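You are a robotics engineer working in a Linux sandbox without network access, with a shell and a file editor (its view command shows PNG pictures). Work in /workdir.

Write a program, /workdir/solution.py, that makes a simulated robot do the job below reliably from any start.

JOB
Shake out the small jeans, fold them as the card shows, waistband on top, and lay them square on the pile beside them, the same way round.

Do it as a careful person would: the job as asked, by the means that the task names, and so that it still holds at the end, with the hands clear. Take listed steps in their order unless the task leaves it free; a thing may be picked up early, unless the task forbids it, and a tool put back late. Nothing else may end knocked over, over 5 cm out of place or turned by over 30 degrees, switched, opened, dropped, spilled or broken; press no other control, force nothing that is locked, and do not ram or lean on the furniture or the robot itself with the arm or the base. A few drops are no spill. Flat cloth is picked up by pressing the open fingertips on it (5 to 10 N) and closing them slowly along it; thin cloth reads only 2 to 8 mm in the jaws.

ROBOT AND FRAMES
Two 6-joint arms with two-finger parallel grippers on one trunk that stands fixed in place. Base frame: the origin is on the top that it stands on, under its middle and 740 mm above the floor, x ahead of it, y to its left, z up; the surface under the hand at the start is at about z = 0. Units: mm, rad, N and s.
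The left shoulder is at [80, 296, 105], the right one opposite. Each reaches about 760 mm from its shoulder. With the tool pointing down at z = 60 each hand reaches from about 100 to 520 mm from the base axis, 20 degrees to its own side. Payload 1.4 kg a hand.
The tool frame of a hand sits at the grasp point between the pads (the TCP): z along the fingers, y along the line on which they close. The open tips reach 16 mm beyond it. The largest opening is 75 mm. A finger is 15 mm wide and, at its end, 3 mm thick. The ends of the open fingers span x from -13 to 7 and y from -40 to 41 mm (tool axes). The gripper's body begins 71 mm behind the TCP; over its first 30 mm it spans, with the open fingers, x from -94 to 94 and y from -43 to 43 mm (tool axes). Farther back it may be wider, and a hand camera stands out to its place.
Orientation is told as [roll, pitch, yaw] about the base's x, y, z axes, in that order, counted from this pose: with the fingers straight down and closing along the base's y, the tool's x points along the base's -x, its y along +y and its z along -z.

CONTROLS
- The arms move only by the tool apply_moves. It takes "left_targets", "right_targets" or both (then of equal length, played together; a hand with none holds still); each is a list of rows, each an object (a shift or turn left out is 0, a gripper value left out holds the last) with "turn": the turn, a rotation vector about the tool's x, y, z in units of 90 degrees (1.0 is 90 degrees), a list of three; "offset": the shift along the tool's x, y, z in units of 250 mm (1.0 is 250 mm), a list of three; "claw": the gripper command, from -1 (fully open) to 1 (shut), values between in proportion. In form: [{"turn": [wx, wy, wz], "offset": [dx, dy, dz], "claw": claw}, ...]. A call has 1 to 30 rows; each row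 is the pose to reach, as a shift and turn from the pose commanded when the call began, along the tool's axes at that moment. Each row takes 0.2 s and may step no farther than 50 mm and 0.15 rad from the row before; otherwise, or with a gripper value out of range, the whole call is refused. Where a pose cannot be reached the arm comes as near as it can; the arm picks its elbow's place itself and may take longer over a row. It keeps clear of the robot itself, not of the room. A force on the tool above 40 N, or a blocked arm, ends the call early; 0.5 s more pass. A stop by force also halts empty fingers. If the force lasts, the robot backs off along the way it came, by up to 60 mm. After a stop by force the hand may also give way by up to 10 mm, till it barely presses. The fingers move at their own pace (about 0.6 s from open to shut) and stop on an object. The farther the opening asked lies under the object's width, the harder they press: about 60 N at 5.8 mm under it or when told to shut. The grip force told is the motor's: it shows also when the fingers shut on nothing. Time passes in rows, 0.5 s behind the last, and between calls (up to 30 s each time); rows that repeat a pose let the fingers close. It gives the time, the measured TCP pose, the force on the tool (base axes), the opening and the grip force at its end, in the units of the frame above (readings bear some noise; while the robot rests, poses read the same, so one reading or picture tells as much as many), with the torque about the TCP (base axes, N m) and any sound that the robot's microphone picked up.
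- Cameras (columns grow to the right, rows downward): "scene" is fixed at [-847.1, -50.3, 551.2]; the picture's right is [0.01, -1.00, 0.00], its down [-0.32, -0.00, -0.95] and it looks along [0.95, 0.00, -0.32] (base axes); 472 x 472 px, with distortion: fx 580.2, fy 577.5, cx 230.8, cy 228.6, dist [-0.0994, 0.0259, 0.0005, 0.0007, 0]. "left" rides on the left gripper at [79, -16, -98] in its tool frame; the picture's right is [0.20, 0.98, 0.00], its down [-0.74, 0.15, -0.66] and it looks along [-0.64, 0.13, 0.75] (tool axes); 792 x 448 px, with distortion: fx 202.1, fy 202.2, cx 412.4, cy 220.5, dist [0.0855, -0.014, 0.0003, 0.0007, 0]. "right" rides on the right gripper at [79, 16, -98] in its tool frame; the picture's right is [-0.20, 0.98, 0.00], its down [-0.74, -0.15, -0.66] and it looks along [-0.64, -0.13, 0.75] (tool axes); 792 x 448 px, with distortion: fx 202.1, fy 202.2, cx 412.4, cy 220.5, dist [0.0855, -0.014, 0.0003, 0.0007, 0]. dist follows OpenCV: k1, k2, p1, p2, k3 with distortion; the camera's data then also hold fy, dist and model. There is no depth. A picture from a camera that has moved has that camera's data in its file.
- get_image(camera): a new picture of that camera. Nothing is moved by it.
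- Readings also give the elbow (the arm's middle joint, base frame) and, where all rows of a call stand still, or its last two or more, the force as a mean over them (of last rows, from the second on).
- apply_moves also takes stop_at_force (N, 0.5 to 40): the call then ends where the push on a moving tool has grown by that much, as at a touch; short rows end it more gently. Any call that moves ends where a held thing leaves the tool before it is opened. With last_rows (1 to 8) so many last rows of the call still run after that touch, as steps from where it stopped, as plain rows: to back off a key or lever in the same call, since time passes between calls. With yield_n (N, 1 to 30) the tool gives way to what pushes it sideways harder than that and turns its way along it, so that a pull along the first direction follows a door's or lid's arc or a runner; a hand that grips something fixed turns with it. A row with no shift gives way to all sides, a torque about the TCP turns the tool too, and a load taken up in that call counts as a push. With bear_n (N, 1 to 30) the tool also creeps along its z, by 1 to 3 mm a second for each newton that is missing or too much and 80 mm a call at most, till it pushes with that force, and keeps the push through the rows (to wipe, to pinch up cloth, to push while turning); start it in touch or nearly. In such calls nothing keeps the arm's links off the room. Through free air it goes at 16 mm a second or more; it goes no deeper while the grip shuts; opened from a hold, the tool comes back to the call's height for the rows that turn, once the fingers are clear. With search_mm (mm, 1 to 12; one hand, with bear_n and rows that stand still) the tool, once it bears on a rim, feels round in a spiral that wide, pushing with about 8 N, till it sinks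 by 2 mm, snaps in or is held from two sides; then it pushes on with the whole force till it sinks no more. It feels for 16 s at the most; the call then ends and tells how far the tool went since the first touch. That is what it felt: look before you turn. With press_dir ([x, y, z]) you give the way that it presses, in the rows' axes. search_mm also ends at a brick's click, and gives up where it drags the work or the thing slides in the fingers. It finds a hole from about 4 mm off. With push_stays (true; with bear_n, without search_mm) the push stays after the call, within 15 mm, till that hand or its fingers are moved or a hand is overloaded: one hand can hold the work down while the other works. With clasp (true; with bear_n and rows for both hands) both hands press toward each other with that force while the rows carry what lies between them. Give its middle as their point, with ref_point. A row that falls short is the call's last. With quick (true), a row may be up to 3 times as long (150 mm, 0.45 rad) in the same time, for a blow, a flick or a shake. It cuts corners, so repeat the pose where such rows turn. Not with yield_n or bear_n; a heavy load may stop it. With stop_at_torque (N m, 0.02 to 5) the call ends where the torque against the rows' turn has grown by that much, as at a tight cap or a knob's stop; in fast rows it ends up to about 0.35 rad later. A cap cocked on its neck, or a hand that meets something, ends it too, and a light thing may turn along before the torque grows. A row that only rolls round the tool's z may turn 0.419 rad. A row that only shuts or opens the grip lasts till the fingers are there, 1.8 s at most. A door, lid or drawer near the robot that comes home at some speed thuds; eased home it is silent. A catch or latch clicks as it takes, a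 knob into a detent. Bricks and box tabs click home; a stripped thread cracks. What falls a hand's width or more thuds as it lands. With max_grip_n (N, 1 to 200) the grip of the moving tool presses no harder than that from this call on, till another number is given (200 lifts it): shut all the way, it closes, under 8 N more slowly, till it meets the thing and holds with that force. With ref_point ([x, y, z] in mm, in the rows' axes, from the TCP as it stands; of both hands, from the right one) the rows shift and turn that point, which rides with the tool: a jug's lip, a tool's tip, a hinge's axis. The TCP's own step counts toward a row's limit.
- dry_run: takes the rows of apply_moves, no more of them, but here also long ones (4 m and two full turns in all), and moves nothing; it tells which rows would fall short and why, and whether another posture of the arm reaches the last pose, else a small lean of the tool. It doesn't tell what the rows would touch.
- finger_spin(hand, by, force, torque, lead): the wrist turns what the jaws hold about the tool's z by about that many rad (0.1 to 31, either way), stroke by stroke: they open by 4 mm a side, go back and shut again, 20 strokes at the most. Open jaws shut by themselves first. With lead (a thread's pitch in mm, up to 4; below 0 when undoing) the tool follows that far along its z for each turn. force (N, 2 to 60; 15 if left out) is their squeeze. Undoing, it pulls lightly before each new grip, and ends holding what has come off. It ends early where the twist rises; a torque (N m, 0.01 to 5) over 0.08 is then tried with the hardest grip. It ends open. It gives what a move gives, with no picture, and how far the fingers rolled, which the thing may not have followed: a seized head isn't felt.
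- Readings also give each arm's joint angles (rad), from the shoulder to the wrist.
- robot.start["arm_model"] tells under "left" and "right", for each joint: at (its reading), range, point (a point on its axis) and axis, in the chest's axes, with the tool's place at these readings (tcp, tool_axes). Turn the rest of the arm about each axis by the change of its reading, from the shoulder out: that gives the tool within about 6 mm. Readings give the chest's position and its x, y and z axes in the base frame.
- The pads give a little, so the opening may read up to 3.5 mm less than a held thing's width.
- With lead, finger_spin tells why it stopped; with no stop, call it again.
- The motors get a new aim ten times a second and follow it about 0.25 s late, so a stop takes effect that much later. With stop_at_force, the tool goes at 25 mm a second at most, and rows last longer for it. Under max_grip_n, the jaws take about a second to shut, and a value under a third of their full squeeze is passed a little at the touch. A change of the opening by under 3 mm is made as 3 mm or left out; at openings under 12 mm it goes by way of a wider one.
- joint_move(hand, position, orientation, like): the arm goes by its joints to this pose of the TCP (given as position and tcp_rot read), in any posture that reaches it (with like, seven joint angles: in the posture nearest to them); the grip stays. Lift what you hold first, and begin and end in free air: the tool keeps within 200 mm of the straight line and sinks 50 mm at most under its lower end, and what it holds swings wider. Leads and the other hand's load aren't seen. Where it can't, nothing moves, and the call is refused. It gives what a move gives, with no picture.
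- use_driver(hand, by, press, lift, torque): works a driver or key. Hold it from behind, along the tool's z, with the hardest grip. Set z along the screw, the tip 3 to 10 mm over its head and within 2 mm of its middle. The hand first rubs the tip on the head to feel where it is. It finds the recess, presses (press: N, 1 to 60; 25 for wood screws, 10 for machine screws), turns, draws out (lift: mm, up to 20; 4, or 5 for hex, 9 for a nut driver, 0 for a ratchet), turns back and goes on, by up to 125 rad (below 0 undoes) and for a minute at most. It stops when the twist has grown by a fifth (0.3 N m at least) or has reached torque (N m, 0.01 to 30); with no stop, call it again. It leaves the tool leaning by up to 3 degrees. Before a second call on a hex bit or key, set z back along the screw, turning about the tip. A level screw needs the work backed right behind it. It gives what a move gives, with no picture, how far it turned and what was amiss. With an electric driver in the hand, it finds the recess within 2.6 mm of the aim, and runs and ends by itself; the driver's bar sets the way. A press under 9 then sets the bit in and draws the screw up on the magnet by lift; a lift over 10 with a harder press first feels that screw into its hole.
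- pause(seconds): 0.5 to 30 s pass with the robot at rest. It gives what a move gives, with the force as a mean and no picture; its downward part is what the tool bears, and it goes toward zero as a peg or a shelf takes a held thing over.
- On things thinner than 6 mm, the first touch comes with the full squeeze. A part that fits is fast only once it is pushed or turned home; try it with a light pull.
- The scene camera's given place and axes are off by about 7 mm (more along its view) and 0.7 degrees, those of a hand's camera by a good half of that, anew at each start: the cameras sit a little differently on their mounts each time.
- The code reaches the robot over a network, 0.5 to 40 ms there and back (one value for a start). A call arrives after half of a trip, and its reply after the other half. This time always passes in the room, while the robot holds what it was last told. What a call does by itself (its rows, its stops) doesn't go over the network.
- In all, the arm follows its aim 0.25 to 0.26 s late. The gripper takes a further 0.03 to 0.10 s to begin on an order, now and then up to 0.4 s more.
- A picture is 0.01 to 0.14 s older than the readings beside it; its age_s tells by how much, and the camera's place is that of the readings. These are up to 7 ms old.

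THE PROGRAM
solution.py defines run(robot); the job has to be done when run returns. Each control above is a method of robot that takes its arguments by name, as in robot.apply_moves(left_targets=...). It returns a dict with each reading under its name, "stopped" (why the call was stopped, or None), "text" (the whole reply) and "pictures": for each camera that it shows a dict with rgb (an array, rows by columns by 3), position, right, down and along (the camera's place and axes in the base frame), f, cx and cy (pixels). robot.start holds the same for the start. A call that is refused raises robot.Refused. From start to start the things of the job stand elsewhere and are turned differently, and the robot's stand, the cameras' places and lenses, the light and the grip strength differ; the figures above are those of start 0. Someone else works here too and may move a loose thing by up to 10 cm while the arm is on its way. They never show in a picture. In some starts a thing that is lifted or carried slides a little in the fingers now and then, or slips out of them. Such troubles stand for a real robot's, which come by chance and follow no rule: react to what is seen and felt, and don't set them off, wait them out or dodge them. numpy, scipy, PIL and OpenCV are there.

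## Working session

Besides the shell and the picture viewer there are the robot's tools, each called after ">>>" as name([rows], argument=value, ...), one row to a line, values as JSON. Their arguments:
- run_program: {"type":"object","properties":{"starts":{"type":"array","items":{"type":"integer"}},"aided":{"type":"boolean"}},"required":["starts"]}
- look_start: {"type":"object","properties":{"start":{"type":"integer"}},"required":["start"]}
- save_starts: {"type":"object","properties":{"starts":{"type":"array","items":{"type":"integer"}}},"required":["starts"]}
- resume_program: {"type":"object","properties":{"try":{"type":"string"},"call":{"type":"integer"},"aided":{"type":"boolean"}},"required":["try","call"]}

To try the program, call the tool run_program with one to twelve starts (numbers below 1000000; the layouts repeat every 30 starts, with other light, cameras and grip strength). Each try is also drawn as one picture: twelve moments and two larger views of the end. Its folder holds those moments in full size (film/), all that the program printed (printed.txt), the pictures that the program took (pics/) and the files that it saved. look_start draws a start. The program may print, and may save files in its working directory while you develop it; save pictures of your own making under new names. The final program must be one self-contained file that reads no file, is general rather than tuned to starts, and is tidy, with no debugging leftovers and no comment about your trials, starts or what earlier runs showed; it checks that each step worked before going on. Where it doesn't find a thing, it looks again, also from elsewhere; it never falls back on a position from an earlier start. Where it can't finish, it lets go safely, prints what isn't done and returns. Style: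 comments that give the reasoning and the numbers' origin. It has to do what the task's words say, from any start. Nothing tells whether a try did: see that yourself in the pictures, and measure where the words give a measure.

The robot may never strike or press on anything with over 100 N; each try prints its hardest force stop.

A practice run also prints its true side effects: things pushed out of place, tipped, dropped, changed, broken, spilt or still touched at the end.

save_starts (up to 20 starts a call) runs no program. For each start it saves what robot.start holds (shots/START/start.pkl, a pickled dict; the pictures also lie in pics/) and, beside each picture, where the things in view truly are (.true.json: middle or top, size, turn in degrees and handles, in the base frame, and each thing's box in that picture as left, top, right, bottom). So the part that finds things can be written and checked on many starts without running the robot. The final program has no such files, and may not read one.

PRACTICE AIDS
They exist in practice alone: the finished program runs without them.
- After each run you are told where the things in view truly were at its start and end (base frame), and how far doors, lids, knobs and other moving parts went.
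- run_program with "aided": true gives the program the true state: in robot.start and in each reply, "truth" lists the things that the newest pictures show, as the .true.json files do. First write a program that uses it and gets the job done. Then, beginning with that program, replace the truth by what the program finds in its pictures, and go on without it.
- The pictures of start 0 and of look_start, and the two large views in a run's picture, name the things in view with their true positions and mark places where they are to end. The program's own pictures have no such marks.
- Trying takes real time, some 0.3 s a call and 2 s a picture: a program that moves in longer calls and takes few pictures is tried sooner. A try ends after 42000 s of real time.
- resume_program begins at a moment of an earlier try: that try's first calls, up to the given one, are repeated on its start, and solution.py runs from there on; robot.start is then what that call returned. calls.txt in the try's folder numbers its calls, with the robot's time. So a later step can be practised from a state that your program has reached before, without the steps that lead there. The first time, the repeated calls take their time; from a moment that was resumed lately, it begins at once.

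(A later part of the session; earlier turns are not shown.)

```bash
cd /workdir && cat fin/a_arms.py fin/b_plan.py
```

```text
"""Shake out the small jeans, fold them leg on leg and in three, and lay them on their pile.

The right hand does the work and the left hand's camera watches. Gravity does the smoothing:
  1. Look round, calibrate both hands on the table's mottling, find the card, the pile and the heap.
  2. Turn back the leg that covers the waistband, take the band's corner, hang the jeans and shake them.
  3. Lay them so that the band's other corner lies free, bring the held one onto it, and grip both.
  4. Hang them again, now leg on leg, draw them out on the table and lay the waist back over the legs.
  5. Pinch the band and the legs under it, lift, and lay the packet on the pile; the hems fold under.
Lengths are in mm, forces in N, and angles in rad unless a name or comment says degrees.
"""
import re
from collections import namedtuple

import cv2
import numpy as np
from scipy import ndimage
from scipy.linalg import block_diag
from scipy.optimize import least_squares
from scipy.spatial.transform import Rotation


class Trouble(Exception):
    """A step can't go on."""


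# ------------------------------------------------------------------ geometry
UP = np.array([0.0, 0.0, 1.0])
TOOL_DOWN = np.diag([-1.0, 1.0, -1.0])
HALF_TURN = np.diag([-1.0, -1.0, 1.0])      # the jaws grip the same when rolled by half a turn


def turn_about(axis, angle):
    """Rotation matrices about a base axis (0, 1, 2) for an array of angles."""
    angle = np.asarray(angle, float)
    i, j = (axis + 1) % 3, (axis + 2) % 3
    R = np.zeros(angle.shape + (3, 3))
    R[..., axis, axis] = 1.0
    R[..., i, i] = R[..., j, j] = np.cos(angle)
    R[..., j, i] = np.sin(angle)
    R[..., i, j] = -R[..., j, i]
    return R


def rpy(roll, pitch, yaw):
    return turn_about(2, yaw) @ turn_about(1, pitch) @ turn_about(0, roll) @ TOOL_DOWN


def rotvec(R):
    return Rotation.from_matrix(R).as_rotvec()


def rotmat(v):
    return Rotation.from_rotvec(v).as_matrix()


def length(v):
    return np.linalg.norm(v, axis=-1)


def bearing(v):
    return float(np.arctan2(v[1], v[0]))


class Frame:
    """Level axes with their origin on the table: x along a bearing, y to its left. Its methods take degrees."""

    def __init__(self, origin, angle):
        self.origin, self.angle = np.array([origin[0], origin[1], 0.0]), angle
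        self.x, self.y, _ = turn_about(2, angle).T

    def at(self, x, y, z=0.0):
        return self.origin + np.stack(np.broadcast_arrays(x, y, z), -1) @ np.array([self.x, self.y, UP])

    def of(self, points):
        offset = np.asarray(points)[..., :2] - self.origin[:2]
        return offset @ self.x[:2], offset @ self.y[:2]

    def moved(self, x, y, turn=0.0):
        return Frame(self.at(x, y), self.angle + np.radians(turn))

    def area(self, xs, ys, z):
        """Nine points that span a level rectangle."""
        return self.at(*np.meshgrid(np.linspace(*xs, 3), np.linspace(*ys, 3)), z).reshape(-1, 3)

    def closing(self, along, tilt=0.0):
        """The tool's turn when it closes along this bearing, the fingers tilted from straight down towards it."""
        return rpy(np.radians(tilt), 0.0, self.angle + np.radians(along - 90))

    def pointing(self, towards, rise, roll=0.0):
        """The tool's turn when it points along this bearing and rises from level; unrolled, its camera is below."""
        return rpy(0.0, -np.radians(90 + rise), self.angle + np.radians(towards)) @ turn_about(2, np.radians(roll))


# The robot is bolted on askew: the table runs 45 degrees to its right, and y points at the wall behind it.
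TABLE = Frame((0.0, 0.0), -np.pi / 4)

# ------------------------------------------------------------------ the arms' geometry
# Lengths are read off robot.start["arm_model"]. Joint angles are counted here from the posture "upper arm
# upright, tool straight down", with the same signs for both arms: turn, shoulder, elbow, pitch, side, roll.
SHOULDER_OUT, SHOULDER_UP, UPPER_ARM, WRIST_DROP = 20.0, 105.0, 264.0, 74.0
FOREARM = np.array([245.0, 0.0, 60.0])
WRIST_TO_TCP = np.array([44.0, 0.0, 166.3])
TIP, FULL_OPEN = 16.0, 75.0         # the fingertips lie TIP beyond the TCP
# The joints' ranges, less 0.06 rad, and less what would stretch the elbow or bring two wrist axes into line.
Q_LOW = np.array([-2.5, -1.47, -1.0, -3.04, -1.3, -2.0])
Q_HIGH = np.array([2.5, 2.0, 1.42, -0.09, 1.3, 2.0])


def wrist_angles(q):
    """The hand's pitch and its two other wrist angles."""
    return np.stack([q[..., 1] + q[..., 2] + q[..., 3], q[..., 4], q[..., 5]], -1)


class Linkage:
    """Where the parts of one arm are at given joint angles; all methods take arrays of postures."""

    def __init__(self, side):
        self.side, self.sign = side, 1.0 if side == "right" else -1.0
        self.base = np.array([60.0, -300.0 * self.sign, 0.0])
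        # What the motors' readings miss, found by calibrate(): an angle for each joint, a shift of the
        # whole arm, and how the camera sits off its told place (three shifts, three turns).
        self.bias, self.shift, self.mount = np.zeros(6), np.zeros(3), np.zeros(6)

    def chain(self, q):
        """Shoulder, elbow, knuckle and wrist points, the wrist link's axes, and the tool's pose."""
        q = np.asarray(q, float) + self.bias
        Ra = turn_about(2, q[..., 0])
        shoulder = self.base + self.shift + Ra @ np.array([SHOULDER_OUT, 0, SHOULDER_UP])
        elbow = shoulder + Ra @ turn_about(1, q[..., 1]) @ (UPPER_ARM * UP)
        knuckle = elbow + Ra @ turn_about(1, q[..., 1] + q[..., 2]) @ FOREARM
        Rw = Ra @ turn_about(1, q[..., 1] + q[..., 2] + q[..., 3])
        wrist = knuckle - Rw @ (WRIST_DROP * UP)
        R = Rw @ turn_about(0, -q[..., 4]) @ turn_about(2, -q[..., 5]) @ TOOL_DOWN
        return shoulder, elbow, knuckle, wrist, Rw, wrist + R @ WRIST_TO_TCP, R

    def pose_at(self, q):
        return self.chain(q)[5:]

    def reading_at(self, q):
        """The tool's pose as the robot itself reckons it."""
        p, R = self.pose_at(q - self.bias)
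        return p - self.shift, R

    def tip_at(self, q):
        p, R = self.pose_at(q)
        return p + TIP * R[..., 2]

    def camera_on(self, p, R):
        """Place and axes (rows: right, down, along) of the hand's camera, from the mount's nominal figures."""
        s = self.sign
        axes = np.array([[-0.202 * s, 0.979, 0.0], [-0.738, -0.152 * s, -0.657], [-0.644, -0.133 * s, 0.754]])
        return p + R @ np.array([79.0, 16.0 * s, -98.0]), axes @ np.swapaxes(R, -1, -2)

    def reach(self, tip, wrist):
        """Joint angles that put the fingertips at a place, given the wrist angles."""
        wrist = wrist + wrist_angles(self.bias)
        Rw = turn_about(1, wrist[..., 0])
        R = Rw @ turn_about(0, -wrist[..., 1]) @ turn_about(2, -wrist[..., 2]) @ TOOL_DOWN
        hand = R @ (WRIST_TO_TCP + TIP * UP) - Rw @ (WRIST_DROP * UP)
        t = tip - self.base - self.shift
        ahead = np.sqrt(np.maximum(t[..., 0] ** 2 + t[..., 1] ** 2 - hand[..., 1] ** 2, 1.0))
        turn = np.arctan2(t[..., 1], t[..., 0]) - np.arctan2(hand[..., 1], ahead)
        r, z = ahead - hand[..., 0] - SHOULDER_OUT, t[..., 2] - hand[..., 2] - SHOULDER_UP
        a, b, d = UPPER_ARM, length(FOREARM), np.hypot(r, z)
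        shoulder = np.arctan2(r, z) - np.arccos(np.clip((a * a + d * d - b * b) / (2 * a * d), -1, 1))
        elbow = np.arctan2(FOREARM[2], FOREARM[0]) + np.arcsin(np.clip((a * a + b * b - d * d) / (2 * a * b), -1, 1))
        pitch = wrist[..., 0] - shoulder - elbow
        return np.stack([turn, shoulder, elbow, pitch, wrist[..., 1], wrist[..., 2]], -1) - self.bias

    def shifted(self, q, by):
        return np.clip(self.reach(self.tip_at(q) + by, wrist_angles(q)), Q_LOW, Q_HIGH)

    def balls_at(self, q, opening=FULL_OPEN):
        """The arm as balls (centres, radii): 0-3 fingers, 4-10 gripper, 11-12 camera, 13-15 wrist, then links."""
        shoulder, elbow, knuckle, wrist, Rw, p, R = self.chain(q)
        h, s = opening / 2, self.sign
        hand = np.array([[-3, h + 2, 10, 6], [-3, -h - 2, 10, 6], [-10, h + 7, -25, 15], [-10, -h - 7, -25, 15],
                         [-18, h + 11, -62, 20], [-18, -h - 11, -62, 20], [-68, h + 11, -66, 17],
                         [-68, -h - 11, -66, 17], [-44, 30, -88, 34], [-44, -30, -88, 34], [-44, 0, -130, 33],
                         [88, 16 * s, -104, 22], [30, 10 * s, -115, 14]])
        heel = elbow + turn_about(2, q[..., 0]) @ turn_about(1, q[..., 1] + q[..., 2]) @ (FOREARM * UP)
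        links = [wrist, wrist + Rw @ np.array([52.0, 0, 0]), knuckle]
        links += [knuckle + (heel - knuckle) * k for k in (0.25, 0.5, 0.75, 1.0)]
        links += [elbow + (shoulder - elbow) * k for k in (0.0, 0.25, 0.5, 0.75, 1.0)]
        links.append(np.broadcast_to(self.base + 40 * UP, shoulder.shape))
        centres = np.concatenate([p[..., None, :] + hand[:, :3] @ np.swapaxes(R, -1, -2), np.stack(links, -2)], -2)
        return centres, np.r_[hand[:, 3], 36, 40, 42, 32, 32, 34, 42, 48, 38, 33, 33, 44, 40]


# ------------------------------------------------------------------ keeping clear
# The robot's own mast and bases, the wall and the card's shape, as the pictures show them.
MAST_FOOT, MAST_AXIS = 52.0, np.array([-0.34, 0.0, 0.94])       # radius of its foot; it leans back
BASE_BOX = np.array([45.0, 110.0, 85.0])                        # half extents of the space round an arm's base
LINK_MARGIN = np.r_[np.zeros(16), np.full(10, 35.0)]            # the robot keeps links this much farther apart
WALL = 480.0
CARD_HALF, CARD_DEPTH, CARD_TOP, CARD_LEAN = 210.0, 195.0, 265.0, np.radians(32)
FOLDED_LENGTH, FOLDED_WIDTH = 230.0, 160.0                      # as printed on the card

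Card = namedtuple("Card", "foot half")                          # foot: x along its lower edge, from the middle
Pile = namedtuple("Pile", "middle length width top")            # middle: x towards the waistbands


class Room:
    """What the arms must keep off."""

    def __init__(self):
        # Until the card is found, all the back of the table counts as taken.
        self.card, self.pile = Card(TABLE.moved(380, 160), 340.0), None

    def card_gap(self, p):
        (x, y), z = self.card.foot.of(p), p[..., 2]
        face = np.max([z * np.sin(CARD_LEAN) - y * np.cos(CARD_LEAN), y - CARD_DEPTH, z - CARD_TOP], 0)
        return np.hypot(np.maximum(face, 0), np.maximum(abs(x) - self.card.half, 0))

    def pile_gap(self, p):
        x, y = self.pile.middle.of(p)
        outside = np.stack([abs(x) - self.pile.length / 2, abs(y) - self.pile.width / 2, p[..., 2] - self.pile.top], -1)
        return length(np.maximum(outside, 0))

    def clearance(self, arm, q, opening, floor=None):
        """Least gap round an arm. Without a floor to stay above, the fingers may meet the table and the pile."""
        balls, radii = arm.balls_at(q, opening)

        def apart(part, centres, sizes):
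            far = length(balls[..., part, None, :] - centres[..., None, :, :])
            return (far - sizes).min(-1) - radii[part]

        first = 4 if floor is None else 0
        free, outer, hand = slice(first, 16), slice(first, 20), slice(0, 13)
        on_mast = 40 * UP + np.maximum(balls @ MAST_AXIS - 40, 0)[..., None] * MAST_AXIS
        outward = turn_about(2, q[..., 0])[..., 0]
        others, sizes = arm.other.balls
        gaps = [balls[..., free, 2] - radii[free] - (floor or 0.0),
                self.card_gap(balls) - radii - 12,                                  # its place is known to about 10 mm
                WALL - TABLE.of(balls)[1] - radii,
                # The robot judges by its readings, which may be 15 mm off the true place.
                length(balls - on_mast) - np.where(balls[..., 2] < 90 + radii, MAST_FOOT, 28) - radii - 18,
                length(np.maximum(abs(balls[..., hand, :] - arm.base) - BASE_BOX, 0)) - radii[hand],
                apart(hand, balls[..., 20:, :], radii[20:]),                        # hand and upper arm
                apart(slice(11, 12), balls[..., 16:19, :], radii[16:19]),           # camera and forearm
                apart(outer, others, sizes + LINK_MARGIN) - LINK_MARGIN[outer] - 8,
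                # With the wrist near the axis of the arm's base, a small step of the tool would swing the whole arm.
                ((balls[..., 13, :] - arm.base) * outward).sum(-1, keepdims=True) - 75]
        if self.pile is not None:
            gaps.append(self.pile_gap(balls[..., free, :]) - radii[free] - 15)
        return np.concatenate(gaps, -1).min(-1)


# ------------------------------------------------------------------ planning
WRIST_GRID = np.stack(np.meshgrid(np.arange(-2.6, 0.9, 0.22), np.linspace(-1.25, 1.25, 11),
                                  np.linspace(-1.95, 1.95, 17), indexing="ij"), -1)

# A point of a path. The wrist often can't give the turn that is wanted, so weights say how much each of the
# tool's three axes matters there, and slack how far the fingertips may stray.
Knot = namedtuple("Knot", "tip turn weights slack")


def steer(arm, knots, start=None):
    """Joint angles that take the fingertips through knots that lie close together.

    Dynamic programming over a grid of wrist angles finds the best way roughly; least squares then make it
    smooth and exact. Without a start, the arm may begin in any posture.
    """
    n = len(knots)
    tips, turns, slack = (np.array([getattr(k, part) for k in knots], float) for part in ("tip", "turn", "slack"))
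    weights = np.array([np.broadcast_to(k.weights, 3) for k in knots], float)

    def misfit(q, i, most=np.inf):
        p, R = arm.pose_at(q)
        gap = arm.room.clearance(arm, q, 12.0)
        askew = (R - turns[i]) * np.sqrt(np.minimum(weights[i], most))[..., None, :]
        crowded = np.stack([np.maximum(25 - gap, 0) / 30, np.maximum(7 - gap, 0) / 1.5], -1)    # 25 is good, 7 a must
        return np.concatenate([(p + TIP * R[..., 2] - tips[i]) / slack[i][..., None],
                               askew.reshape(q.shape[:-1] + (9,)), crowded], -1)

    total, back = 0.0 if start is None else 4 * ((WRIST_GRID - wrist_angles(start)) ** 2).sum(-1), []
    for i in range(n):
        back.append([])
        for axis in range(3 if i else 0):
            moves = np.stack([ndimage.shift(total, np.eye(3)[axis] * d, order=0, cval=1e9) + 0.2 * d * d
                              for d in range(-2, 3)])
            back[i].append(moves.argmin(0) - 2)
            total = moves.min(0)
        q = arm.reach(tips[i], WRIST_GRID)
        beyond = np.maximum(np.maximum(Q_LOW - q, q - Q_HIGH), 0).sum(-1)
        near, cost = beyond < 0.4, 400 + 400 * beyond
        cost[near] = np.minimum((misfit(q[near], i, 12.0)[:, 3:] ** 2).sum(-1), 300) + 100 * beyond[near]
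        total = total + cost
    cell, wrist = list(np.unravel_index(total.argmin(), total.shape)), []
    for steps in back[::-1]:
        wrist.insert(0, WRIST_GRID[tuple(cell)])
        for axis in reversed(range(len(steps))):
            cell[axis] -= steps[axis][tuple(cell)]
    rough = np.clip(arm.reach(tips, np.array(wrist)), Q_LOW + 1e-3, Q_HIGH - 1e-3)

    every = np.arange(n)
    links = 1.5 * np.kron(np.eye(n) - np.eye(n, k=-1), np.eye(6))[6 * (start is None):]
    anchor = np.zeros(len(links))
    if start is not None:
        anchor[:6] = 1.5 * start

    def jacobian(x):
        r = misfit(x.reshape(n, 6) + 1e-4 * np.eye(7, 6)[:, None], every)
        return np.vstack([block_diag(*np.moveaxis((r[:6] - r[6]) / 1e-4, 0, -1)), links])

    fit = least_squares(lambda x: np.r_[misfit(x.reshape(n, 6), every).ravel(), links @ x - anchor], rough.ravel(),
                        jacobian, bounds=(np.tile(Q_LOW, n), np.tile(Q_HIGH, n)), max_nfev=25, ftol=3e-3)
    return fit.x.reshape(n, 6)


def filled(knots):
    """For each knot, the points that lead up to it from the one before, 45 mm or 0.4 rad apart."""
    legs = [knots[:1]]
    for a, b in zip(knots, knots[1:]):
        turn = rotvec(a.turn.T @ b.turn)
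        n = max(1, round(max(length(b.tip - a.tip) / 45, length(turn) / 0.4)))
        legs.append([Knot(a.tip + (b.tip - a.tip) * k, a.turn @ rotmat(turn * k),
                          np.power(a.weights, 1 - k) * np.power(b.weights, k), a.slack + (b.slack - a.slack) * k)
                     for k in np.arange(1, n + 1) / n])
    return legs


def plan(arm, knots, start=None):
    """A way through knots: for each of them a leg, the postures that lead up to it."""
    legs = filled(knots)
    q = steer(arm, sum(legs, []), start)
    if arm.room.clearance(arm, q, 12.0).min() < -3:
        raise Trouble("there is no room for the arm")
    return np.split(q, np.cumsum([len(leg) for leg in legs])[:-1])


def free_way(arm, start, goal, floor):
    """Postures through which an arm gets from one posture to another in free air."""
    def gap(q):
        return arm.room.clearance(arm, q, FULL_OPEN, floor)

    def free(a, b):
        # 14 mm all round; where an end of the way has less, the arm must draw away from there.
        k = np.linspace(0, 1, 20)[:, None]
        q = a[..., None, :] * (1 - k) + b[..., None, :] * k
        need = np.min([gap(end) - 0.5 + 25 * abs(q - end).max(-1) for end in (start, goal)], 0)
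        return (gap(q) > np.minimum(need, 14.0)).all(-1)

    if free(start, goal):
        return [goal]
    rng = np.random.default_rng(0)
    for spread in (0.25, 0.4, 0.6, 0.6, 0.9, 0.9):
        via = np.clip(start + (goal - start) * rng.random((200, 1)) + rng.normal(0, spread, (200, 6)), Q_LOW, Q_HIGH)
        via = via[free(start, via)]
        via = via[free(via, goal)]
        if len(via):
            far = abs(via - start).max(1) + abs(via - goal).max(1) + 0.2 * abs(via - (start + goal) / 2).sum(1)
            return [via[far.argmin()], goal]
    raise Trouble("the %s arm has no free way" % arm.side)
```

```bash
cd /workdir && cat fin/c_move.py fin/f_grip.py fin/e_find.py
```

```text
# ------------------------------------------------------------------ moving
ROW_MM, ROW_RAD = 49.0, 0.147       # just under the longest row allowed
PEEK = 14.0                         # an opening at which the fingers hide little of the hand's picture
STIFFNESS = np.array([80e3, 80e3, 80e3, 10e3, 10e3, 10e3])      # of the soft joints, N mm per rad of lag


class Arm(Linkage):
    """One arm of the robot. It is commanded by joint angles, so that every row is within reach."""

    def __init__(self, robot, room, side):
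        super().__init__(side)
        self.robot, self.room, self.other = robot, room, None
        self.read(robot.start)
        self.aim, self.opening = self.joints, FULL_OPEN
        self.sent = self.reading            # the pose that the next rows count from
        self.cast = None                    # how blue the camera shows the bare table
        self.first_picture = dict(robot.start["pictures"][side], side=side, joints=self.joints)

    def read(self, reply):
        angle, s = reply[self.side + "_joint angles"], self.sign
        self.joints = np.array([s * angle[0], angle[1], angle[3] - np.pi / 2, angle[4] - np.pi / 2,
                                s * (angle[5] - np.pi / 2), s * angle[6]])
        self.reading = np.array(reply[self.side + "_position"], float), rpy(*reply[self.side + "_tcp_rot"])
        self.width = float(reply[self.side + "_gripper_width"])
        self.balls = self.balls_at(self.joints, self.width)

    @property
    def tip(self):
        return self.tip_at(self.joints)

    @property
    def here(self):
        """The knot at which a way from the present aim begins."""
        return Knot(self.tip_at(self.aim), self.pose_at(self.aim)[1], 2, 5)

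    def plan(self, knots):
        return plan(self, [self.here] + knots, start=self.aim)[1:]

    def row_sizes(self, q, mm=ROW_MM, rad=ROW_RAD):
        """How many rows each step of a joint path is worth."""
        p, R = self.reading_at(q)
        turns = rotvec(np.swapaxes(R[:-1], 1, 2) @ R[1:])
        return np.maximum(length(np.diff(p, axis=0)) / mm, length(turns) / rad)

    def paced(self, postures, mm=45.0):
        """Even rows from the present aim through these postures."""
        q = np.vstack([self.aim, *postures])
        fine = np.vstack([q[:1]] + [np.linspace(a, b, 21)[1:] for a, b in zip(q, q[1:])])
        gone = np.r_[0, self.row_sizes(fine, mm, 0.94 * ROW_RAD).cumsum()]
        marks = np.linspace(0, gone[-1], max(int(np.ceil(gone[-1])), 1) + 1)[1:]
        return list(np.stack([np.interp(marks, gone, joint) for joint in fine.T], -1))

    def play(self, goals, quick=False):
        """Go through postures, or pairs of a posture and an opening, a row each; steps too long are split."""
        rows = [np.r_[self.aim, self.opening]]
        for goal in goals:
            goal = np.r_[goal] if isinstance(goal, tuple) else np.r_[goal, rows[-1][6]]
            before = np.r_[rows[-1][:6], goal[6]]
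            size = 8 * self.row_sizes(np.linspace(before[:6], goal[:6], 9)).max() / (3 if quick else 1)
            rows += list(np.linspace(before, goal, max(int(np.ceil(size)), 1) + 1)[1:])
        rows = np.array(rows[1:])
        while len(rows):        # a call takes 30 rows, and its turns are ambiguous from half a turn on
            turned = length(rotvec(self.sent[1].T @ self.reading_at(rows[:30, :6])[1]))
            n = np.argmax(np.r_[turned > 2.7, True])
            done = self.send(rows[:n], quick)
            rows = rows[done:]
            if done < n:
                return self.play([(row[:6], row[6]) for row in rows], quick)

    def send(self, rows, quick):
        """One call. Returns how many of its rows were done."""
        p0, R0 = self.sent
        targets = [{"offset": (R0.T @ (p - p0) / 250).tolist(), "turn": (rotvec(R0.T @ R) / (np.pi / 2)).tolist(),
                    "claw": float(np.clip(1 - 2 * opening / FULL_OPEN, -1, 1))}
                   for p, R, opening in zip(*self.reading_at(rows[:, :6]), rows[:, 6])]
        reply = self.robot.apply_moves(**{self.side + "_targets": targets}, **({"quick": True} if quick else {}))
        self.read(reply)
        # A row that the robot cuts short ends the call; the rest can follow if the hand is still near its way.
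        early = re.search(r"row (\d+)", reply["stopped"] or reply["text"].partition("out of reach")[2])
        done = int(early[1]) if early else len(rows)
        self.aim, self.opening = rows[done - 1, :6], rows[done - 1, 6]
        self.sent = self.reading_at(self.aim)
        fault = reply["stopped"] or (early and length(self.tip - self.tip_at(self.aim)) > 70 and "out of reach")
        if not fault:
            return done
        self.aim, self.sent = self.joints, self.reading
        if "held thing left" in fault:      # also said of cloth that merely gives way; the jaws' width will tell
            return done - 1
        raise Trouble("the %s arm was stopped (%s)" % (self.side, fault))

    def follow(self, legs, mm=45.0, trim=(0.0, 0.0)):
        """Go along the legs of a way at so many mm a row. The trim (see settle) changes evenly on the way."""
        q = np.vstack(legs)
        self.play(self.paced([q + np.linspace(trim[0] + np.zeros(6), trim[1], len(q) + 1)[1:]], mm))

    def way_to(self, goal, opening, floor=85.0):
        """Rows of a free way to a posture, with the fingers over floor (the heap is 75 mm high)."""
        return [(q, opening) for q in self.paced(free_way(self, self.aim, np.asarray(goal, float), floor))]

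    def go(self, goal):
        if not np.allclose(self.aim, goal):
            self.play(self.way_to(goal, PEEK))

    def squeeze(self, opening):
        """Work the jaws alone; such a row lasts till the fingers are there."""
        self.play([(self.aim, opening)])

    def settle(self, tries=2):
        """The soft joints rest off their aim: aim beyond till they read what was asked. Returns that trim."""
        wanted = self.aim
        for _ in range(tries):
            if length(self.tip - self.tip_at(wanted)) > 2.0:
                self.play([self.aim + 0.85 * (wanted - self.joints)] * 2)
        return self.aim - wanted

    def pressing(self, q, force):
        """The aim at which a hand that rests in this posture pushes down with this force."""
        levers = (self.tip_at(q + 1e-4 * np.eye(6)) - self.tip_at(q))[:, 2] / 1e-4
        return np.clip(q - force * levers / STIFFNESS, Q_LOW - 0.04, Q_HIGH + 0.04)

    def picture(self):
        """A new picture, with the camera's pose corrected by what is known of the arm's bias."""
        pic = dict(self.robot.get_image(camera=self.side)["pictures"][self.side], side=self.side, joints=self.joints)
        return dict(corrected(self, pic, 0.0, 0.0, self.mount), cast=self.cast)


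# ------------------------------------------------------------------ gripping
# A way to pinch cloth off the table. One fingertip presses on it at the spot, at this height, and stays there. The
# other begins an opening away along the spot's x, lower by drop (tilting the tool by up to so many degrees), and
# sweeps the cloth in. The hand stands still once the jaws are a bunch apart. hand turns the tool about the grip.
Grip = namedtuple("Grip", "spot height opening drop tilt bunch force hand")


def jaws(grip, width, above=0.0, weights=100.0, slack=0.5, tilt=None):
    """The knot for a grip's jaws at this width."""
    if tilt is None:
        tilt = min(np.degrees(np.arcsin(min(grip.drop / width, 1.0))), grip.tilt)
    turn = grip.spot.closing(0, -tilt)
    return Knot(grip.spot.at(0, 0, grip.height + above) + turn[:, 1] * width / 2, turn @ grip.hand, weights, slack)


def closing(grip):
    """Openings and knots that shut a grip slowly; the fingers trail their order by 3 mm."""
    return [(w, jaws(grip, max(w + 3, grip.bunch))) for w in np.r_[np.arange(grip.opening - 8, 0, -8.0), 0.0, 0.0]]


def touch_down(arm, q, force):
    """From just above a posture, come down to it and press. Returns the trim found on the way."""
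    trim = arm.settle()
    arm.play([arm.shifted(q, 10 * UP) + trim, q + trim, arm.pressing(q + trim, force - 1)])
    return trim


def stroke(arm, postures, openings, force):
    """Work the jaws while the fingertips press. A slight wiggle keeps each row from waiting for the fingers."""
    arm.play([(arm.pressing(arm.shifted(q, 0.7 * (-1) ** k * arm.pose_at(q)[1][:, 0]), force), opening)
              for k, (q, opening) in enumerate(zip(postures, openings))])


def lifting(grip):
    return [jaws(grip, grip.bunch, 5, 30, 1), jaws(grip, grip.bunch, 45, 5, 2)]


def pinch(arm, grip, chart, then):
    """Make a grip and return the way on, up and through the knots then; None if the cloth left its place in the chart."""
    down = [jaws(grip, grip.opening, *how) for how in ((85, (4, 1, 1), 4), (40, 20, 1), (0, 60, 1))]
    way = plan(arm, down + lifting(grip) + then)
    openings, knots = zip(*closing(grip))
    q = steer(arm, [jaws(grip, grip.opening), *knots], way[2][-1])
    arm.play(arm.way_to(way[0][-1], PEEK, 70.0))
    if changed(chart, Chart(arm.picture(), chart.height), grip.spot.origin) > 0.08:
        return None
    arm.play([(way[1][-1], grip.opening)] + [arm.shifted(q[0], 22 * UP)] * 2)
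    trim = touch_down(arm, q[0], grip.force)
    stroke(arm, q[1:] + trim, openings, grip.force)
    return way[3:]


def let_go(arm, way, opening, mm=30.0):
    """Ease off, open the jaws and leave along a way."""
    arm.play([(arm.shifted(arm.aim, 5 * UP), opening)] * 2 + arm.paced(way, mm))


def backing_off(knot):
    """Knots that draw the fingers out along themselves, so that they drag nothing, and then up."""
    tip, turn = knot.tip, knot.turn
    return [Knot(tip - back * turn[:, 2] + up * UP, turn, weights, slack)
            for back, up, weights, slack in ((20, 6, 3, 2), (75, 15, 3, 2), (75, 75, 0.3, 6))]


def check_hold(arm):
    if arm.width < 1.2:     # shut on nothing, the jaws read 0; one layer of denim reads 2
        raise Trouble("the jeans slipped out of the hand")


def shake(arm):
    """Two quick dips of a hand's breadth drop the creases out of what hangs from the hand."""
    high, low = arm.aim, arm.shifted(arm.aim, -70 * UP)
    arm.play([low, low, high, high] * 2 + [high] * 2, quick=True)
    check_hold(arm)


# ------------------------------------------------------------------ finding things
def agreement(pics, points, contrast):
    """How well pictures from different places agree on the marks at a grid of points; only a true surface scores."""
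    marks = []
    for pic in pics:
        rgb, seen = sampled(pic, points)
        light = np.log(rgb[..., 0] + 10)
        spots = cv2.GaussianBlur(light, (0, 0), 0.8) - cv2.GaussianBlur(light, (0, 0), 2.0)
        marks.append(np.tanh(spots / contrast) * ndimage.binary_erosion(seen, iterations=4, border_value=1))
    return np.sum(marks, 0) ** 2 - np.square(marks).sum(0)


def find_card(pics):
    """The card: the leaning plane on which the pictures agree about its print."""
    def columns(foot, cell):
        x, s = np.meshgrid(np.arange(-400, 400, cell), np.arange(0, CARD_TOP / np.cos(CARD_LEAN), cell))
        return x[0], agreement(pics, foot.at(x, s * np.sin(CARD_LEAN), s * np.cos(CARD_LEAN)), 0.15).sum(0)

    foot = TABLE.moved(380, 240)        # the middle of the back of the table
    for cell, step, n in ((8.0, 16.0, 6), (4.0, 5.0, 2)):
        feet = [foot.moved(0, i * step, j * step / 4.4) for i in range(-n, n + 1) for j in range(-n, n + 1)]
        foot = max(feet, key=lambda f: columns(f, cell)[1].sum())
    x, score = columns(foot, cell)
    first, last = (x[np.argmax(np.cumsum(score) > share * score.sum())] for share in (0.06, 0.94))
    if 280 < last - first < 460:        # the print fills most of its width, but is not quite centred
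        return Card(foot.moved((first + last) / 2 + 15, 0), CARD_HALF + 20)


def patches(room, denim):
    """The points of each piece of denim that lies in front of the card, whose print is blue too."""
    denim = denim & (room.card.foot.of(Chart.POINTS)[1] < 20) & (length(Chart.POINTS) > MAST_FOOT)
    labels, n = ndimage.label(ndimage.binary_fill_holes(ndimage.binary_opening(denim, iterations=2)))
    pieces = [Chart.POINTS[labels == k + 1] for k in range(n)]
    return [piece for piece in pieces if area(piece) > 12000]       # a third of a folded pair


def area(points):
    return len(points) * Chart.CELL ** 2


def nearest(pieces, place):
    """The piece that lies nearest to a place; no points if there is none."""
    return min(pieces, key=lambda piece: length(piece - place).min(), default=np.zeros((0, 3)))


def off_pile(room, chart):
    """Where a chart doesn't show the pile, which, seen at a slant, hides more of the table than it stands on."""
    sights = (Chart.POINTS + chart.height * UP - chart.eye) / (chart.eye[2] - chart.height)
    return np.all([room.pile_gap(chart.eye + sights * (chart.eye[2] - z)) > 12
                   for z in np.linspace(0, room.pile.top, 4)], 0)


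def loose_cloth(room, chart):
    return patches(room, chart.denim & off_pile(room, chart))


def box(points):
    """The smallest rectangle round some points: axes at its middle with x along it, its length and its width."""
    middle, size, angle = cv2.minAreaRect(points[:, :2].astype(np.float32))
    return Frame(middle, np.radians(angle + 90 * (size[1] > size[0]))), max(size), min(size)


def outline(points, along):
    """Like box, for a packet that lies roughly along some axes; its middle line, not one edge, sets the direction."""
    x, y = along.of(points)
    marks = np.linspace(x.min() + 30, x.max() - 30, 12)
    middles = [np.percentile(y[abs(x - mark) < 4], [1, 99]).mean() for mark in marks]
    along = along.moved(0, 0, np.degrees(np.arctan(np.polyfit(marks, middles, 1)[0])))
    xs, ys = (np.percentile(v, [0.2, 99.8]) for v in along.of(points))
    return along.moved(xs.mean(), ys.mean()), np.ptp(xs), np.ptp(ys)


def squareness(points):
    return area(points) / np.prod(box(points)[1:])


def cloth_in(room, pics):
    """The pieces of denim on which most of the pictures agree, the squarest first."""
    charts = [Chart(pic, 15.0) for pic in pics]
    agreed = 2 * np.sum([chart.denim for chart in charts], 0) > np.sum([chart.seen for chart in charts], 0)
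    return sorted(patches(room, agreed & (TABLE.of(Chart.POINTS)[0] > 25)), key=squareness, reverse=True)


def find_pile(room, pic, near, top):
    """The pile that stands near a place, if its top lies at this height."""
    # What is denim both at the height of its top and of its foot is its plan, without the sides that the picture shows.
    chart = Chart(pic, top - 8)
    points = nearest(patches(room, chart.denim & Chart(pic, 8.0).denim), near)
    if room.pile and area(points) > 1.2 * room.pile.length * room.pile.width:       # the jeans lie close behind its edge
        points = points[room.pile_gap(points) < 5]
    if not len(points):
        return None
    middle, long, wide = box(points)
    if abs(long - FOLDED_LENGTH) > 45 or abs(wide - FOLDED_WIDTH) > 50:
        return None
    # The least blue spots are the yellow stitches and the label, and they crowd at the waistband.
    x, y = middle.of(Chart.POINTS)
    inner = (abs(x) < long / 2 - 14) & (abs(y) < wide / 2 - 45)
    stitches = x[inner & (chart.blue < np.percentile(chart.blue[inner], 4))]
    return Pile(middle.moved(0, 0, 180 * (np.median(stitches) < 0)), long, wide, top)


def pile_top(pics, near):
    """The height at which the pictures agree on the stitches of the top pair."""
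    x, y = np.meshgrid(np.arange(-150, 150, 2.5), np.arange(-150, 150, 2.5))
    return max(np.arange(30, 130, 3.0), key=lambda z: agreement(pics, Frame(near, 0).at(x, y, z), 0.05).sum())


def heap_axes(points):
    """Axes at the middle of the heap, with x pointing away from the leg that trails out of it."""
    middle = points.mean(0)
    far = length(points - middle)
    leg = points[(far > far.max() - 110) & (length(points - points[far.argmax()]) < 180)]
    return Frame(middle, bearing(middle - leg.mean(0)))


def outermost(points, direction, depth):
    far = points @ direction
    return points[far > far.max() - depth].mean(0)


def find_corner(points, guess, span, depth, doubt):
    """A corner of cloth within doubt of a guess, as axes: x along its straight edge, y into the cloth.

    The edge is fitted over a span of x; the corner is where a strip of this depth along the edge ends.
    """
    marks = np.arange(*span, 5.0)
    for _ in range(2):
        x, y = guess.of(points)
        rim = np.array([y[(abs(y) < doubt) & (abs(x - m) < 2.5)].min(initial=doubt) for m in marks]) - Chart.CELL / 2
        a, b = least_squares(lambda k: k[0] + k[1] * marks - rim, [np.median(rim), 0], loss="cauchy", f_scale=2.0).x
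        straight = np.mean((abs(a + b * marks - rim) < 4) & (abs(rim) < doubt - 4))
        guess = guess.moved(0, a, np.degrees(np.arctan(b)))
        x, y = guess.of(points)
        strip = x[(y > 4) & (y < depth) & (abs(x) < doubt)]
        if len(strip) < 10:
            return None
        end = np.percentile(strip, 2)
        guess = guess.moved(end, 0)
    if straight > 0.6 and abs(end) < doubt / 2:
        return guess


def opening_angle(points, corner):
    """The angle of a corner in degrees, from how much of a ring round it is cloth."""
    far = length(points - corner)
    return 360 * area(points[(far > 20) & (far < 55)]) / (np.pi * (55 ** 2 - 20 ** 2))


def find_band(chart, points, towards_fold):
    """Axes where the edge of the band, laid back on the legs, crosses their middle line; x points at the fold."""
    middle, long, _ = box(points)
    middle = middle.moved(0, 0, 180 * (middle.x @ towards_fold < 0))
    near = length(Chart.POINTS - middle.origin) < 110
    cells, blue = Chart.POINTS[near], chart.blue[near]

    def blueness(line):
        x, y = line.of(cells)
        return blue[(abs(x) < 7) & (abs(y - 10) < 28)].mean()

    # Its two rows of yellow stitches, 20 mm inside the edge, make the least blue stripe across the cloth.
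    lines = [middle.moved(x, 0, turn) for x in range(-50, 70, 2) for turn in range(-15, 16, 5)]
    scores = [blueness(line) for line in lines]
    if long < 2 * FOLDED_LENGTH and min(scores) < np.median(scores) - 0.05:
        edge = Frame(lines[np.argmin(scores)].origin, middle.angle).moved(-20, 0)
        middle, long, _ = outline(points[edge.of(points)[0] > 0], edge)
        return middle.moved(middle.of(edge.origin)[0], 0)


def changed(before, after, place):
    """The share of the table round a place that one chart shows bare and the other well inside the cloth."""
    both = before.seen & after.seen & (length(Chart.POINTS - place) < 150)
    wide, now = (ndimage.binary_dilation(chart.denim | ~chart.seen, iterations=6) for chart in (before, after))
    return (both & ((after.denim & ~wide) | (before.denim & ~now))).sum() / (both.sum() + 1)
```

```bash
cd /workdir && cat dev/an.py dev/a8.py dev/a7.py dev/a5.py; ls; ls tries 2>/dev/null | tail -3
```

```text
import sys,os,glob,pickle,re
for f in sorted(glob.glob('/workdir/fin/*.py')): exec(open(f).read())
np.set_printoptions(precision=1,suppress=True,linewidth=200)
def I(*v): return np.round(np.hstack(v)).astype(int).tolist()
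def uvz(p,F=TABLE): p=np.r_[p,0][:3]; return I(*F.of(p),p[2])
def starts(run): return sorted(int(d.split('start')[-1]) for d in glob.glob(f'/workdir/runs/{run}_start*'))
class Try:
    def __init__(s,run,st):
        s.d=f'/workdir/runs/{run}_start{st}'; s.st=st; s.rec,cal=pickle.load(open(s.d+'/rec.pkl','rb')); s.arms={}
        for k,v in cal.items(): a=s.arms[k]=Linkage(k); a.bias,a.shift,a.mount=v
        fs={c:sorted(glob.glob(f'{s.d}/pics/*_{c}.png'))[1:] for c in('left','right','scene')}
        for r in s.rec: r['file']=fs[r['side']].pop(0) if fs[r['side']] else None
        s.log=open(s.d+'/log.txt').read().split('\n'); s.room=Room()
        c=s.frame('find_card'); s.room.card=Card(c,230.) if c else s.room.card
        L=int(st)%30; s.pile=Frame([459,-445.] if L==0 else [529,-516.] if L in(8,12,20) else [494,-481.],np.pi/4); s.room.pile=Pile(s.pile,236,184,69)
    def frame(s,name,n=-1):
        m=[re.search(r'F\[(-?\d+), (-?\d+)\]@(-?[\d.]+)',l) for l in s.log if l.startswith('SEE '+name)]; m=[k for k in m if k]
        return TABLE.moved(*map(float,m[n].groups())) if m else None
    def find(s,tag,n=-1,cam=None):
        R=[r for r in s.rec if re.fullmatch(tag.replace('+','\\+'),r['tag']) and cam in(None,r['side'])]
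        return R[n] if -len(R)<=n<len(R) else None
    def pic(s,r):
        p=dict(r,rgb=cv2.imread(r['file'])[:,:,::-1].copy())
        return p if r['side']=='scene' else corrected(s.arms[r['side']],p,0.,0.,s.arms[r['side']].mount)
def project(p,P): return pixels(p,(P-p['position'])@axes_of(p).T).astype(np.float32)
COL=[(0,255,0),(255,255,0),(0,0,255),(255,0,255),(0,255,255)]
def marks(r): t=r['truth']; return [np.array(k) for k in t['own_corners']+[t['neck']]] if t else []
def view(p,F,xs,ys,z,S=1.,g=1.3,mark=True):
    a,b=np.meshgrid(np.arange(*xs,1/S),np.arange(ys[1],ys[0],-1/S)); im=cv2.convertScaleAbs(cv2.remap(p['rgb'][:,:,::-1],project(p,F.at(a,b,z)),None,cv2.INTER_CUBIC),alpha=g)
    for k,c in zip(marks(p) if mark else [],COL): x,y=F.of(k); cv2.circle(im,(int((x-xs[0])*S),int((ys[1]-y)*S)),2,c,-1)
    return im
def zoom(p,at,wh=(300,300),S=1.,g=1.3):
    d=at-p['position']; d/=length(d); x=np.cross(d,UP); x/=length(x); y=np.cross(d,x)
    a,b=np.meshgrid(np.arange(-wh[0]/2,wh[0]/2,1/S),np.arange(-wh[1]/2,wh[1]/2,1/S)); return cv2.convertScaleAbs(cv2.remap(p['rgb'][:,:,::-1],project(p,at+a[...,None]*x+b[...,None]*y),None,cv2.INTER_CUBIC),alpha=g)
def sheet(ims,k,name='a'):
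    for im,t in ims: cv2.putText(im,str(t),(3,13),0,.45,(0,0,255),1)
    ims=[i for i,_ in ims]; ims+=[ims[0]*0]*(-len(ims)%k); cv2.imwrite(f'/workdir/tmp/{name}.png',np.vstack([np.hstack(ims[i:i+k]) for i in range(0,len(ims),k)]))
# a8.py RUNS: where both ends of the packet lie, before the pinch (band frame, rel. pinch) and on the pile
exec(open('/workdir/dev/an.py').read())
def ends(pts,F):
    x,y=F.of(pts); lo,hi=np.percentile(x,[.3,99.7]); o=[]
    for a,b in ((lo+15,lo+70),(hi-70,hi-15)): o+=list(np.percentile(y[(x>a)&(x<b)],[1,99]))
    return lo,hi,o
f=lambda v:''.join('%5d'%k for k in I(v))
print('  st | fold state: foldmid bandmid len | lean pinch hang | hang: com-tip y | end: foldmid bandmid  wfold wband xfold xband edgeF edgeB | com x y z | hemA x y hemB x y')
for run in sys.argv[1:]:
  for st in starts(run):
    T=Try(run,st); band=T.frame('find_band'); P=T.pile
    r=T.find('lay_on_pile.look_at_jeans',-1); s=T.find('lay_on_pile.*+shut',-1); h=T.find('lay_on_pile+f',0); e=T.find('(after_run|inspect.*)',0,'right')
    if None in (r,s,h,e) or not e['truth']: continue
    lean=lambda r:np.degrees(np.arcsin(abs(r['turn'][2,0])))
    F=Frame(s['tip'],band.angle+np.pi); pts=max(loose_cloth(T.room,Chart(T.pic(r),15.)),key=len); lo,hi,o=ends(pts[band.of(pts)[0]>0],F)
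    c=np.array(P.of(np.array(e['truth']['corners']))).T; c=c[np.argsort(c[:,0])]; a,b=c[:2][np.argsort(c[:2,1])],c[2:][np.argsort(c[2:,1])]
    ed=lambda a:np.degrees(np.arctan2(a[0,0]-a[1,0],a[1,1]-a[0,1]))
    print('%4d'%st,'|',f([np.mean(o[:2]),np.mean(o[2:]),hi-lo]),'|',f([lean(s),lean(h)]),'|',f([P.of(np.array(h['truth']['centre']))[1]-P.of(h['tip'])[1]]),'|',f([a[:,1].mean(),b[:,1].mean(),np.ptp(a[:,1]),np.ptp(b[:,1]),a[:,0].mean(),b[:,0].mean(),ed(a),ed(b)]),'|',f(uvz(e['truth']['centre'],P)),'|',f([*P.of(marks(e)[0]),*P.of(marks(e)[1])]))
exec(open('/workdir/dev/an.py').read())
ims=[]
for st in sys.argv[2:]:
    T=Try(sys.argv[1],st); P=T.pile
    r=T.find('lay_on_pile+f',0); ims.append((zoom(T.pic(r),r['tip']-130*UP,(380,380),1),st+' hang'))
    print(st,'hang tip',uvz(r['tip'],P),'centre',uvz(r['truth']['centre'],P),[uvz(k,P) for k in marks(r)])
    r=T.find('lay_on_pile+over',0); ims.append((cv2.resize(cv2.imread(r['file'])[::-1,::-1][:,150:598],(380,380)),'R'))
    r=T.find('smooth_down+up',-1); ims.append((zoom(T.pic(r),P.at(0,0,80),(380,380),1),'L end'))
    r=T.find('after_run',-1,'right'); b=view(T.pic(r),P.moved(0,0,180),(-152,152),(-152,152),97,1.25)
    for k in r['truth']['corners']: x,y=P.of(np.array(k)); cv2.circle(b,I((152-x)*1.25,(152+y)*1.25),3,(0,0,0),-1)
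    cv2.rectangle(b,I(37*1.25,72*1.25),I(267*1.25,232*1.25),(0,255,255),1); ims.append((b,'end'))
    print('  end centre',uvz(r['truth']['centre'],P),[uvz(k,P) for k in r['truth']['corners']],'cam',uvz(T.pic(r)['position'],P))
sheet(ims,4)
exec(open('/workdir/dev/an.py').read())
rows=[]
for run in sys.argv[1:]:
  for st in starts(run):
    T=Try(run,st); a=T.find('peel.pinch',0); s=T.find('peel.*+shut',0); f=T.find('peel+free',0)
    if None in (a,s,f) or not a['truth'] or not f['truth']: continue
    m=marks(a); F=Frame(m[2],bearing(m[4]-m[2])); ax=T.frame('heap_axes',0)
    tip=TABLE.at(*eval([l for l in T.log if l.startswith('SEE outermost')][0][14:]))
    rows.append([*F.of(s['tip'])[::-1],s['width'],int(run),st,*F.of(tip),(np.degrees(ax.angle-F.angle)+180)%360-180,*length(np.array(marks(f))-m)[2:]])
rows=np.array(sorted(rows)); print(len(rows),rows.mean(0),rows.std(0)); print(rows[:14]); print(rows[-22:])
print([r for r in rows if r[-2]>8 or r[-1]>30])
__pycache__
dev
fin
pics
runs
shots
solution.py
start0
tmp
```

```bash
cd /workdir && python3 dev/a8.py 039; cat dev/sub.py; cat dev/dry.sh
```

```text
  st | fold state: foldmid bandmid len | lean pinch hang | hang: com-tip y | end: foldmid bandmid  wfold wband xfold xband edgeF edgeB | com x y z | hemA x y hemB x y
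  32 |     2    0  233 |    39   45 |     1 |     5   -8  173  150 -112  118   -4   -2 |    10   -1   93 |   -28   48  -18   63
  83 |    -1   -1  224 |    31   42 |   -10 |    -1  -12  166  135 -107  111   -8   -1 |     3  -10   94 |   -44   41  -56   22
 153 |     2    2  239 |    39   47 |     4 |    15  -13  162  138 -117  121   -7   -7 |     9    2   93 |   -16   48  -22   43
 174 |     7    7  230 |    40   46 |     4 |    16  -20  148  117 -121  118   -5   -6 |     5    2   94 |   -15   45  -32   28
 210 |     0    0  226 |    38   43 |     5 |    11   -6  150  148 -124  103   -5    0 |     4    1   94 |     2   54  -27   38
 229 |    -1   -2  231 |    38   46 |    -6 |    -6   -3  167  141 -122  117    0    2 |     6   -5   92 |   -16   35  -29   39
 261 |     3    4  227 |    39   48 |    -9 |   -22    6  148  133 -120  104    4    7 |    -2  -11   96 |   -31   33  -58   18
 282 |     7    6  242 |    39   50 |    -1 |     0  -19  148  124 -117  104   -8    1 |    11  -13   98 |    17    6   31    7
 341 |     3    2  221 |    39   47 |     1 |    -8    6  161  138 -107  116   -1   12 |     8    1   94 |   -43   71  -56   64
 352 |     8    7  228 |    40   45 |     8 |    14   -2  142  146 -123  109   -2    1 |     2    4   94 |   -41   42  -48   40
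def sub(f,a,b):
    f='/workdir/'+f; s=open(f).read(); assert s.count(a)==1,(f,a,s.count(a)); open(f,'w').write(s.replace(a,b))
#!/bin/bash
# dry.sh s1 s2 : kinematic dry runs
cd /workdir; for s in "$@"; do python3 dev/fake.py $s & done; wait
for s in "$@"; do echo "== $s"; grep -v "  move\|^PIC\|^HELD\|^SEE\|^CAL" tmp/fake_start$s/log.txt | cut -c1-${C:-300}; grep "  move" tmp/fake_start$s/log.txt | tail -1; grep -o "cpu [0-9.]*" tmp/fake_start$s/log.txt | awk '{s+=$2} END {print "cpu",s}'; done
```

```bash
cd /workdir && python3 dev/a7.py 039 32 153 261 282
```

```text
32 hang tip [-104, 13, 306] centre [-107, 14, 209] [[-61, 48, 148], [-69, 64, 165], [-104, 43, 325], [-104, 35, 306], [-82, -64, 313]]
  end centre [9, -1, 91] [[-107, 93, 83], [-124, -80, 88], [112, -87, 96], [122, 68, 94]] cam [3, 69, 446]
153 hang tip [-103, 13, 310] centre [-111, 16, 209] [[-69, 51, 144], [-83, 49, 166], [-98, 33, 327], [-103, 42, 311], [-85, -66, 311]]
  end centre [8, 2, 91] [[-109, 98, 86], [-131, -64, 93], [109, -85, 92], [129, 56, 79]] cam [6, 66, 447]
261 hang tip [-113, 10, 309] centre [-117, 1, 213] [[-60, 36, 142], [-97, 23, 140], [-116, 51, 316], [-120, 57, 290], [-83, -40, 315]]
  end centre [-4, -9, 93] [[95, 76, 92], [-130, 52, 94], [-116, -96, 89], [110, -63, 92]] cam [-1, 57, 449]
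282 hang tip [-101, 9, 305] centre [-103, 8, 205] [[-33, 29, 144], [-52, 43, 170], [-95, 33, 328], [-98, 25, 310], [-94, -73, 308]]
  end centre [11, -16, 95] [[-110, 75, 92], [-131, -73, 95], [106, -93, 97], [109, 38, 92]] cam [10, 114, 435]
```

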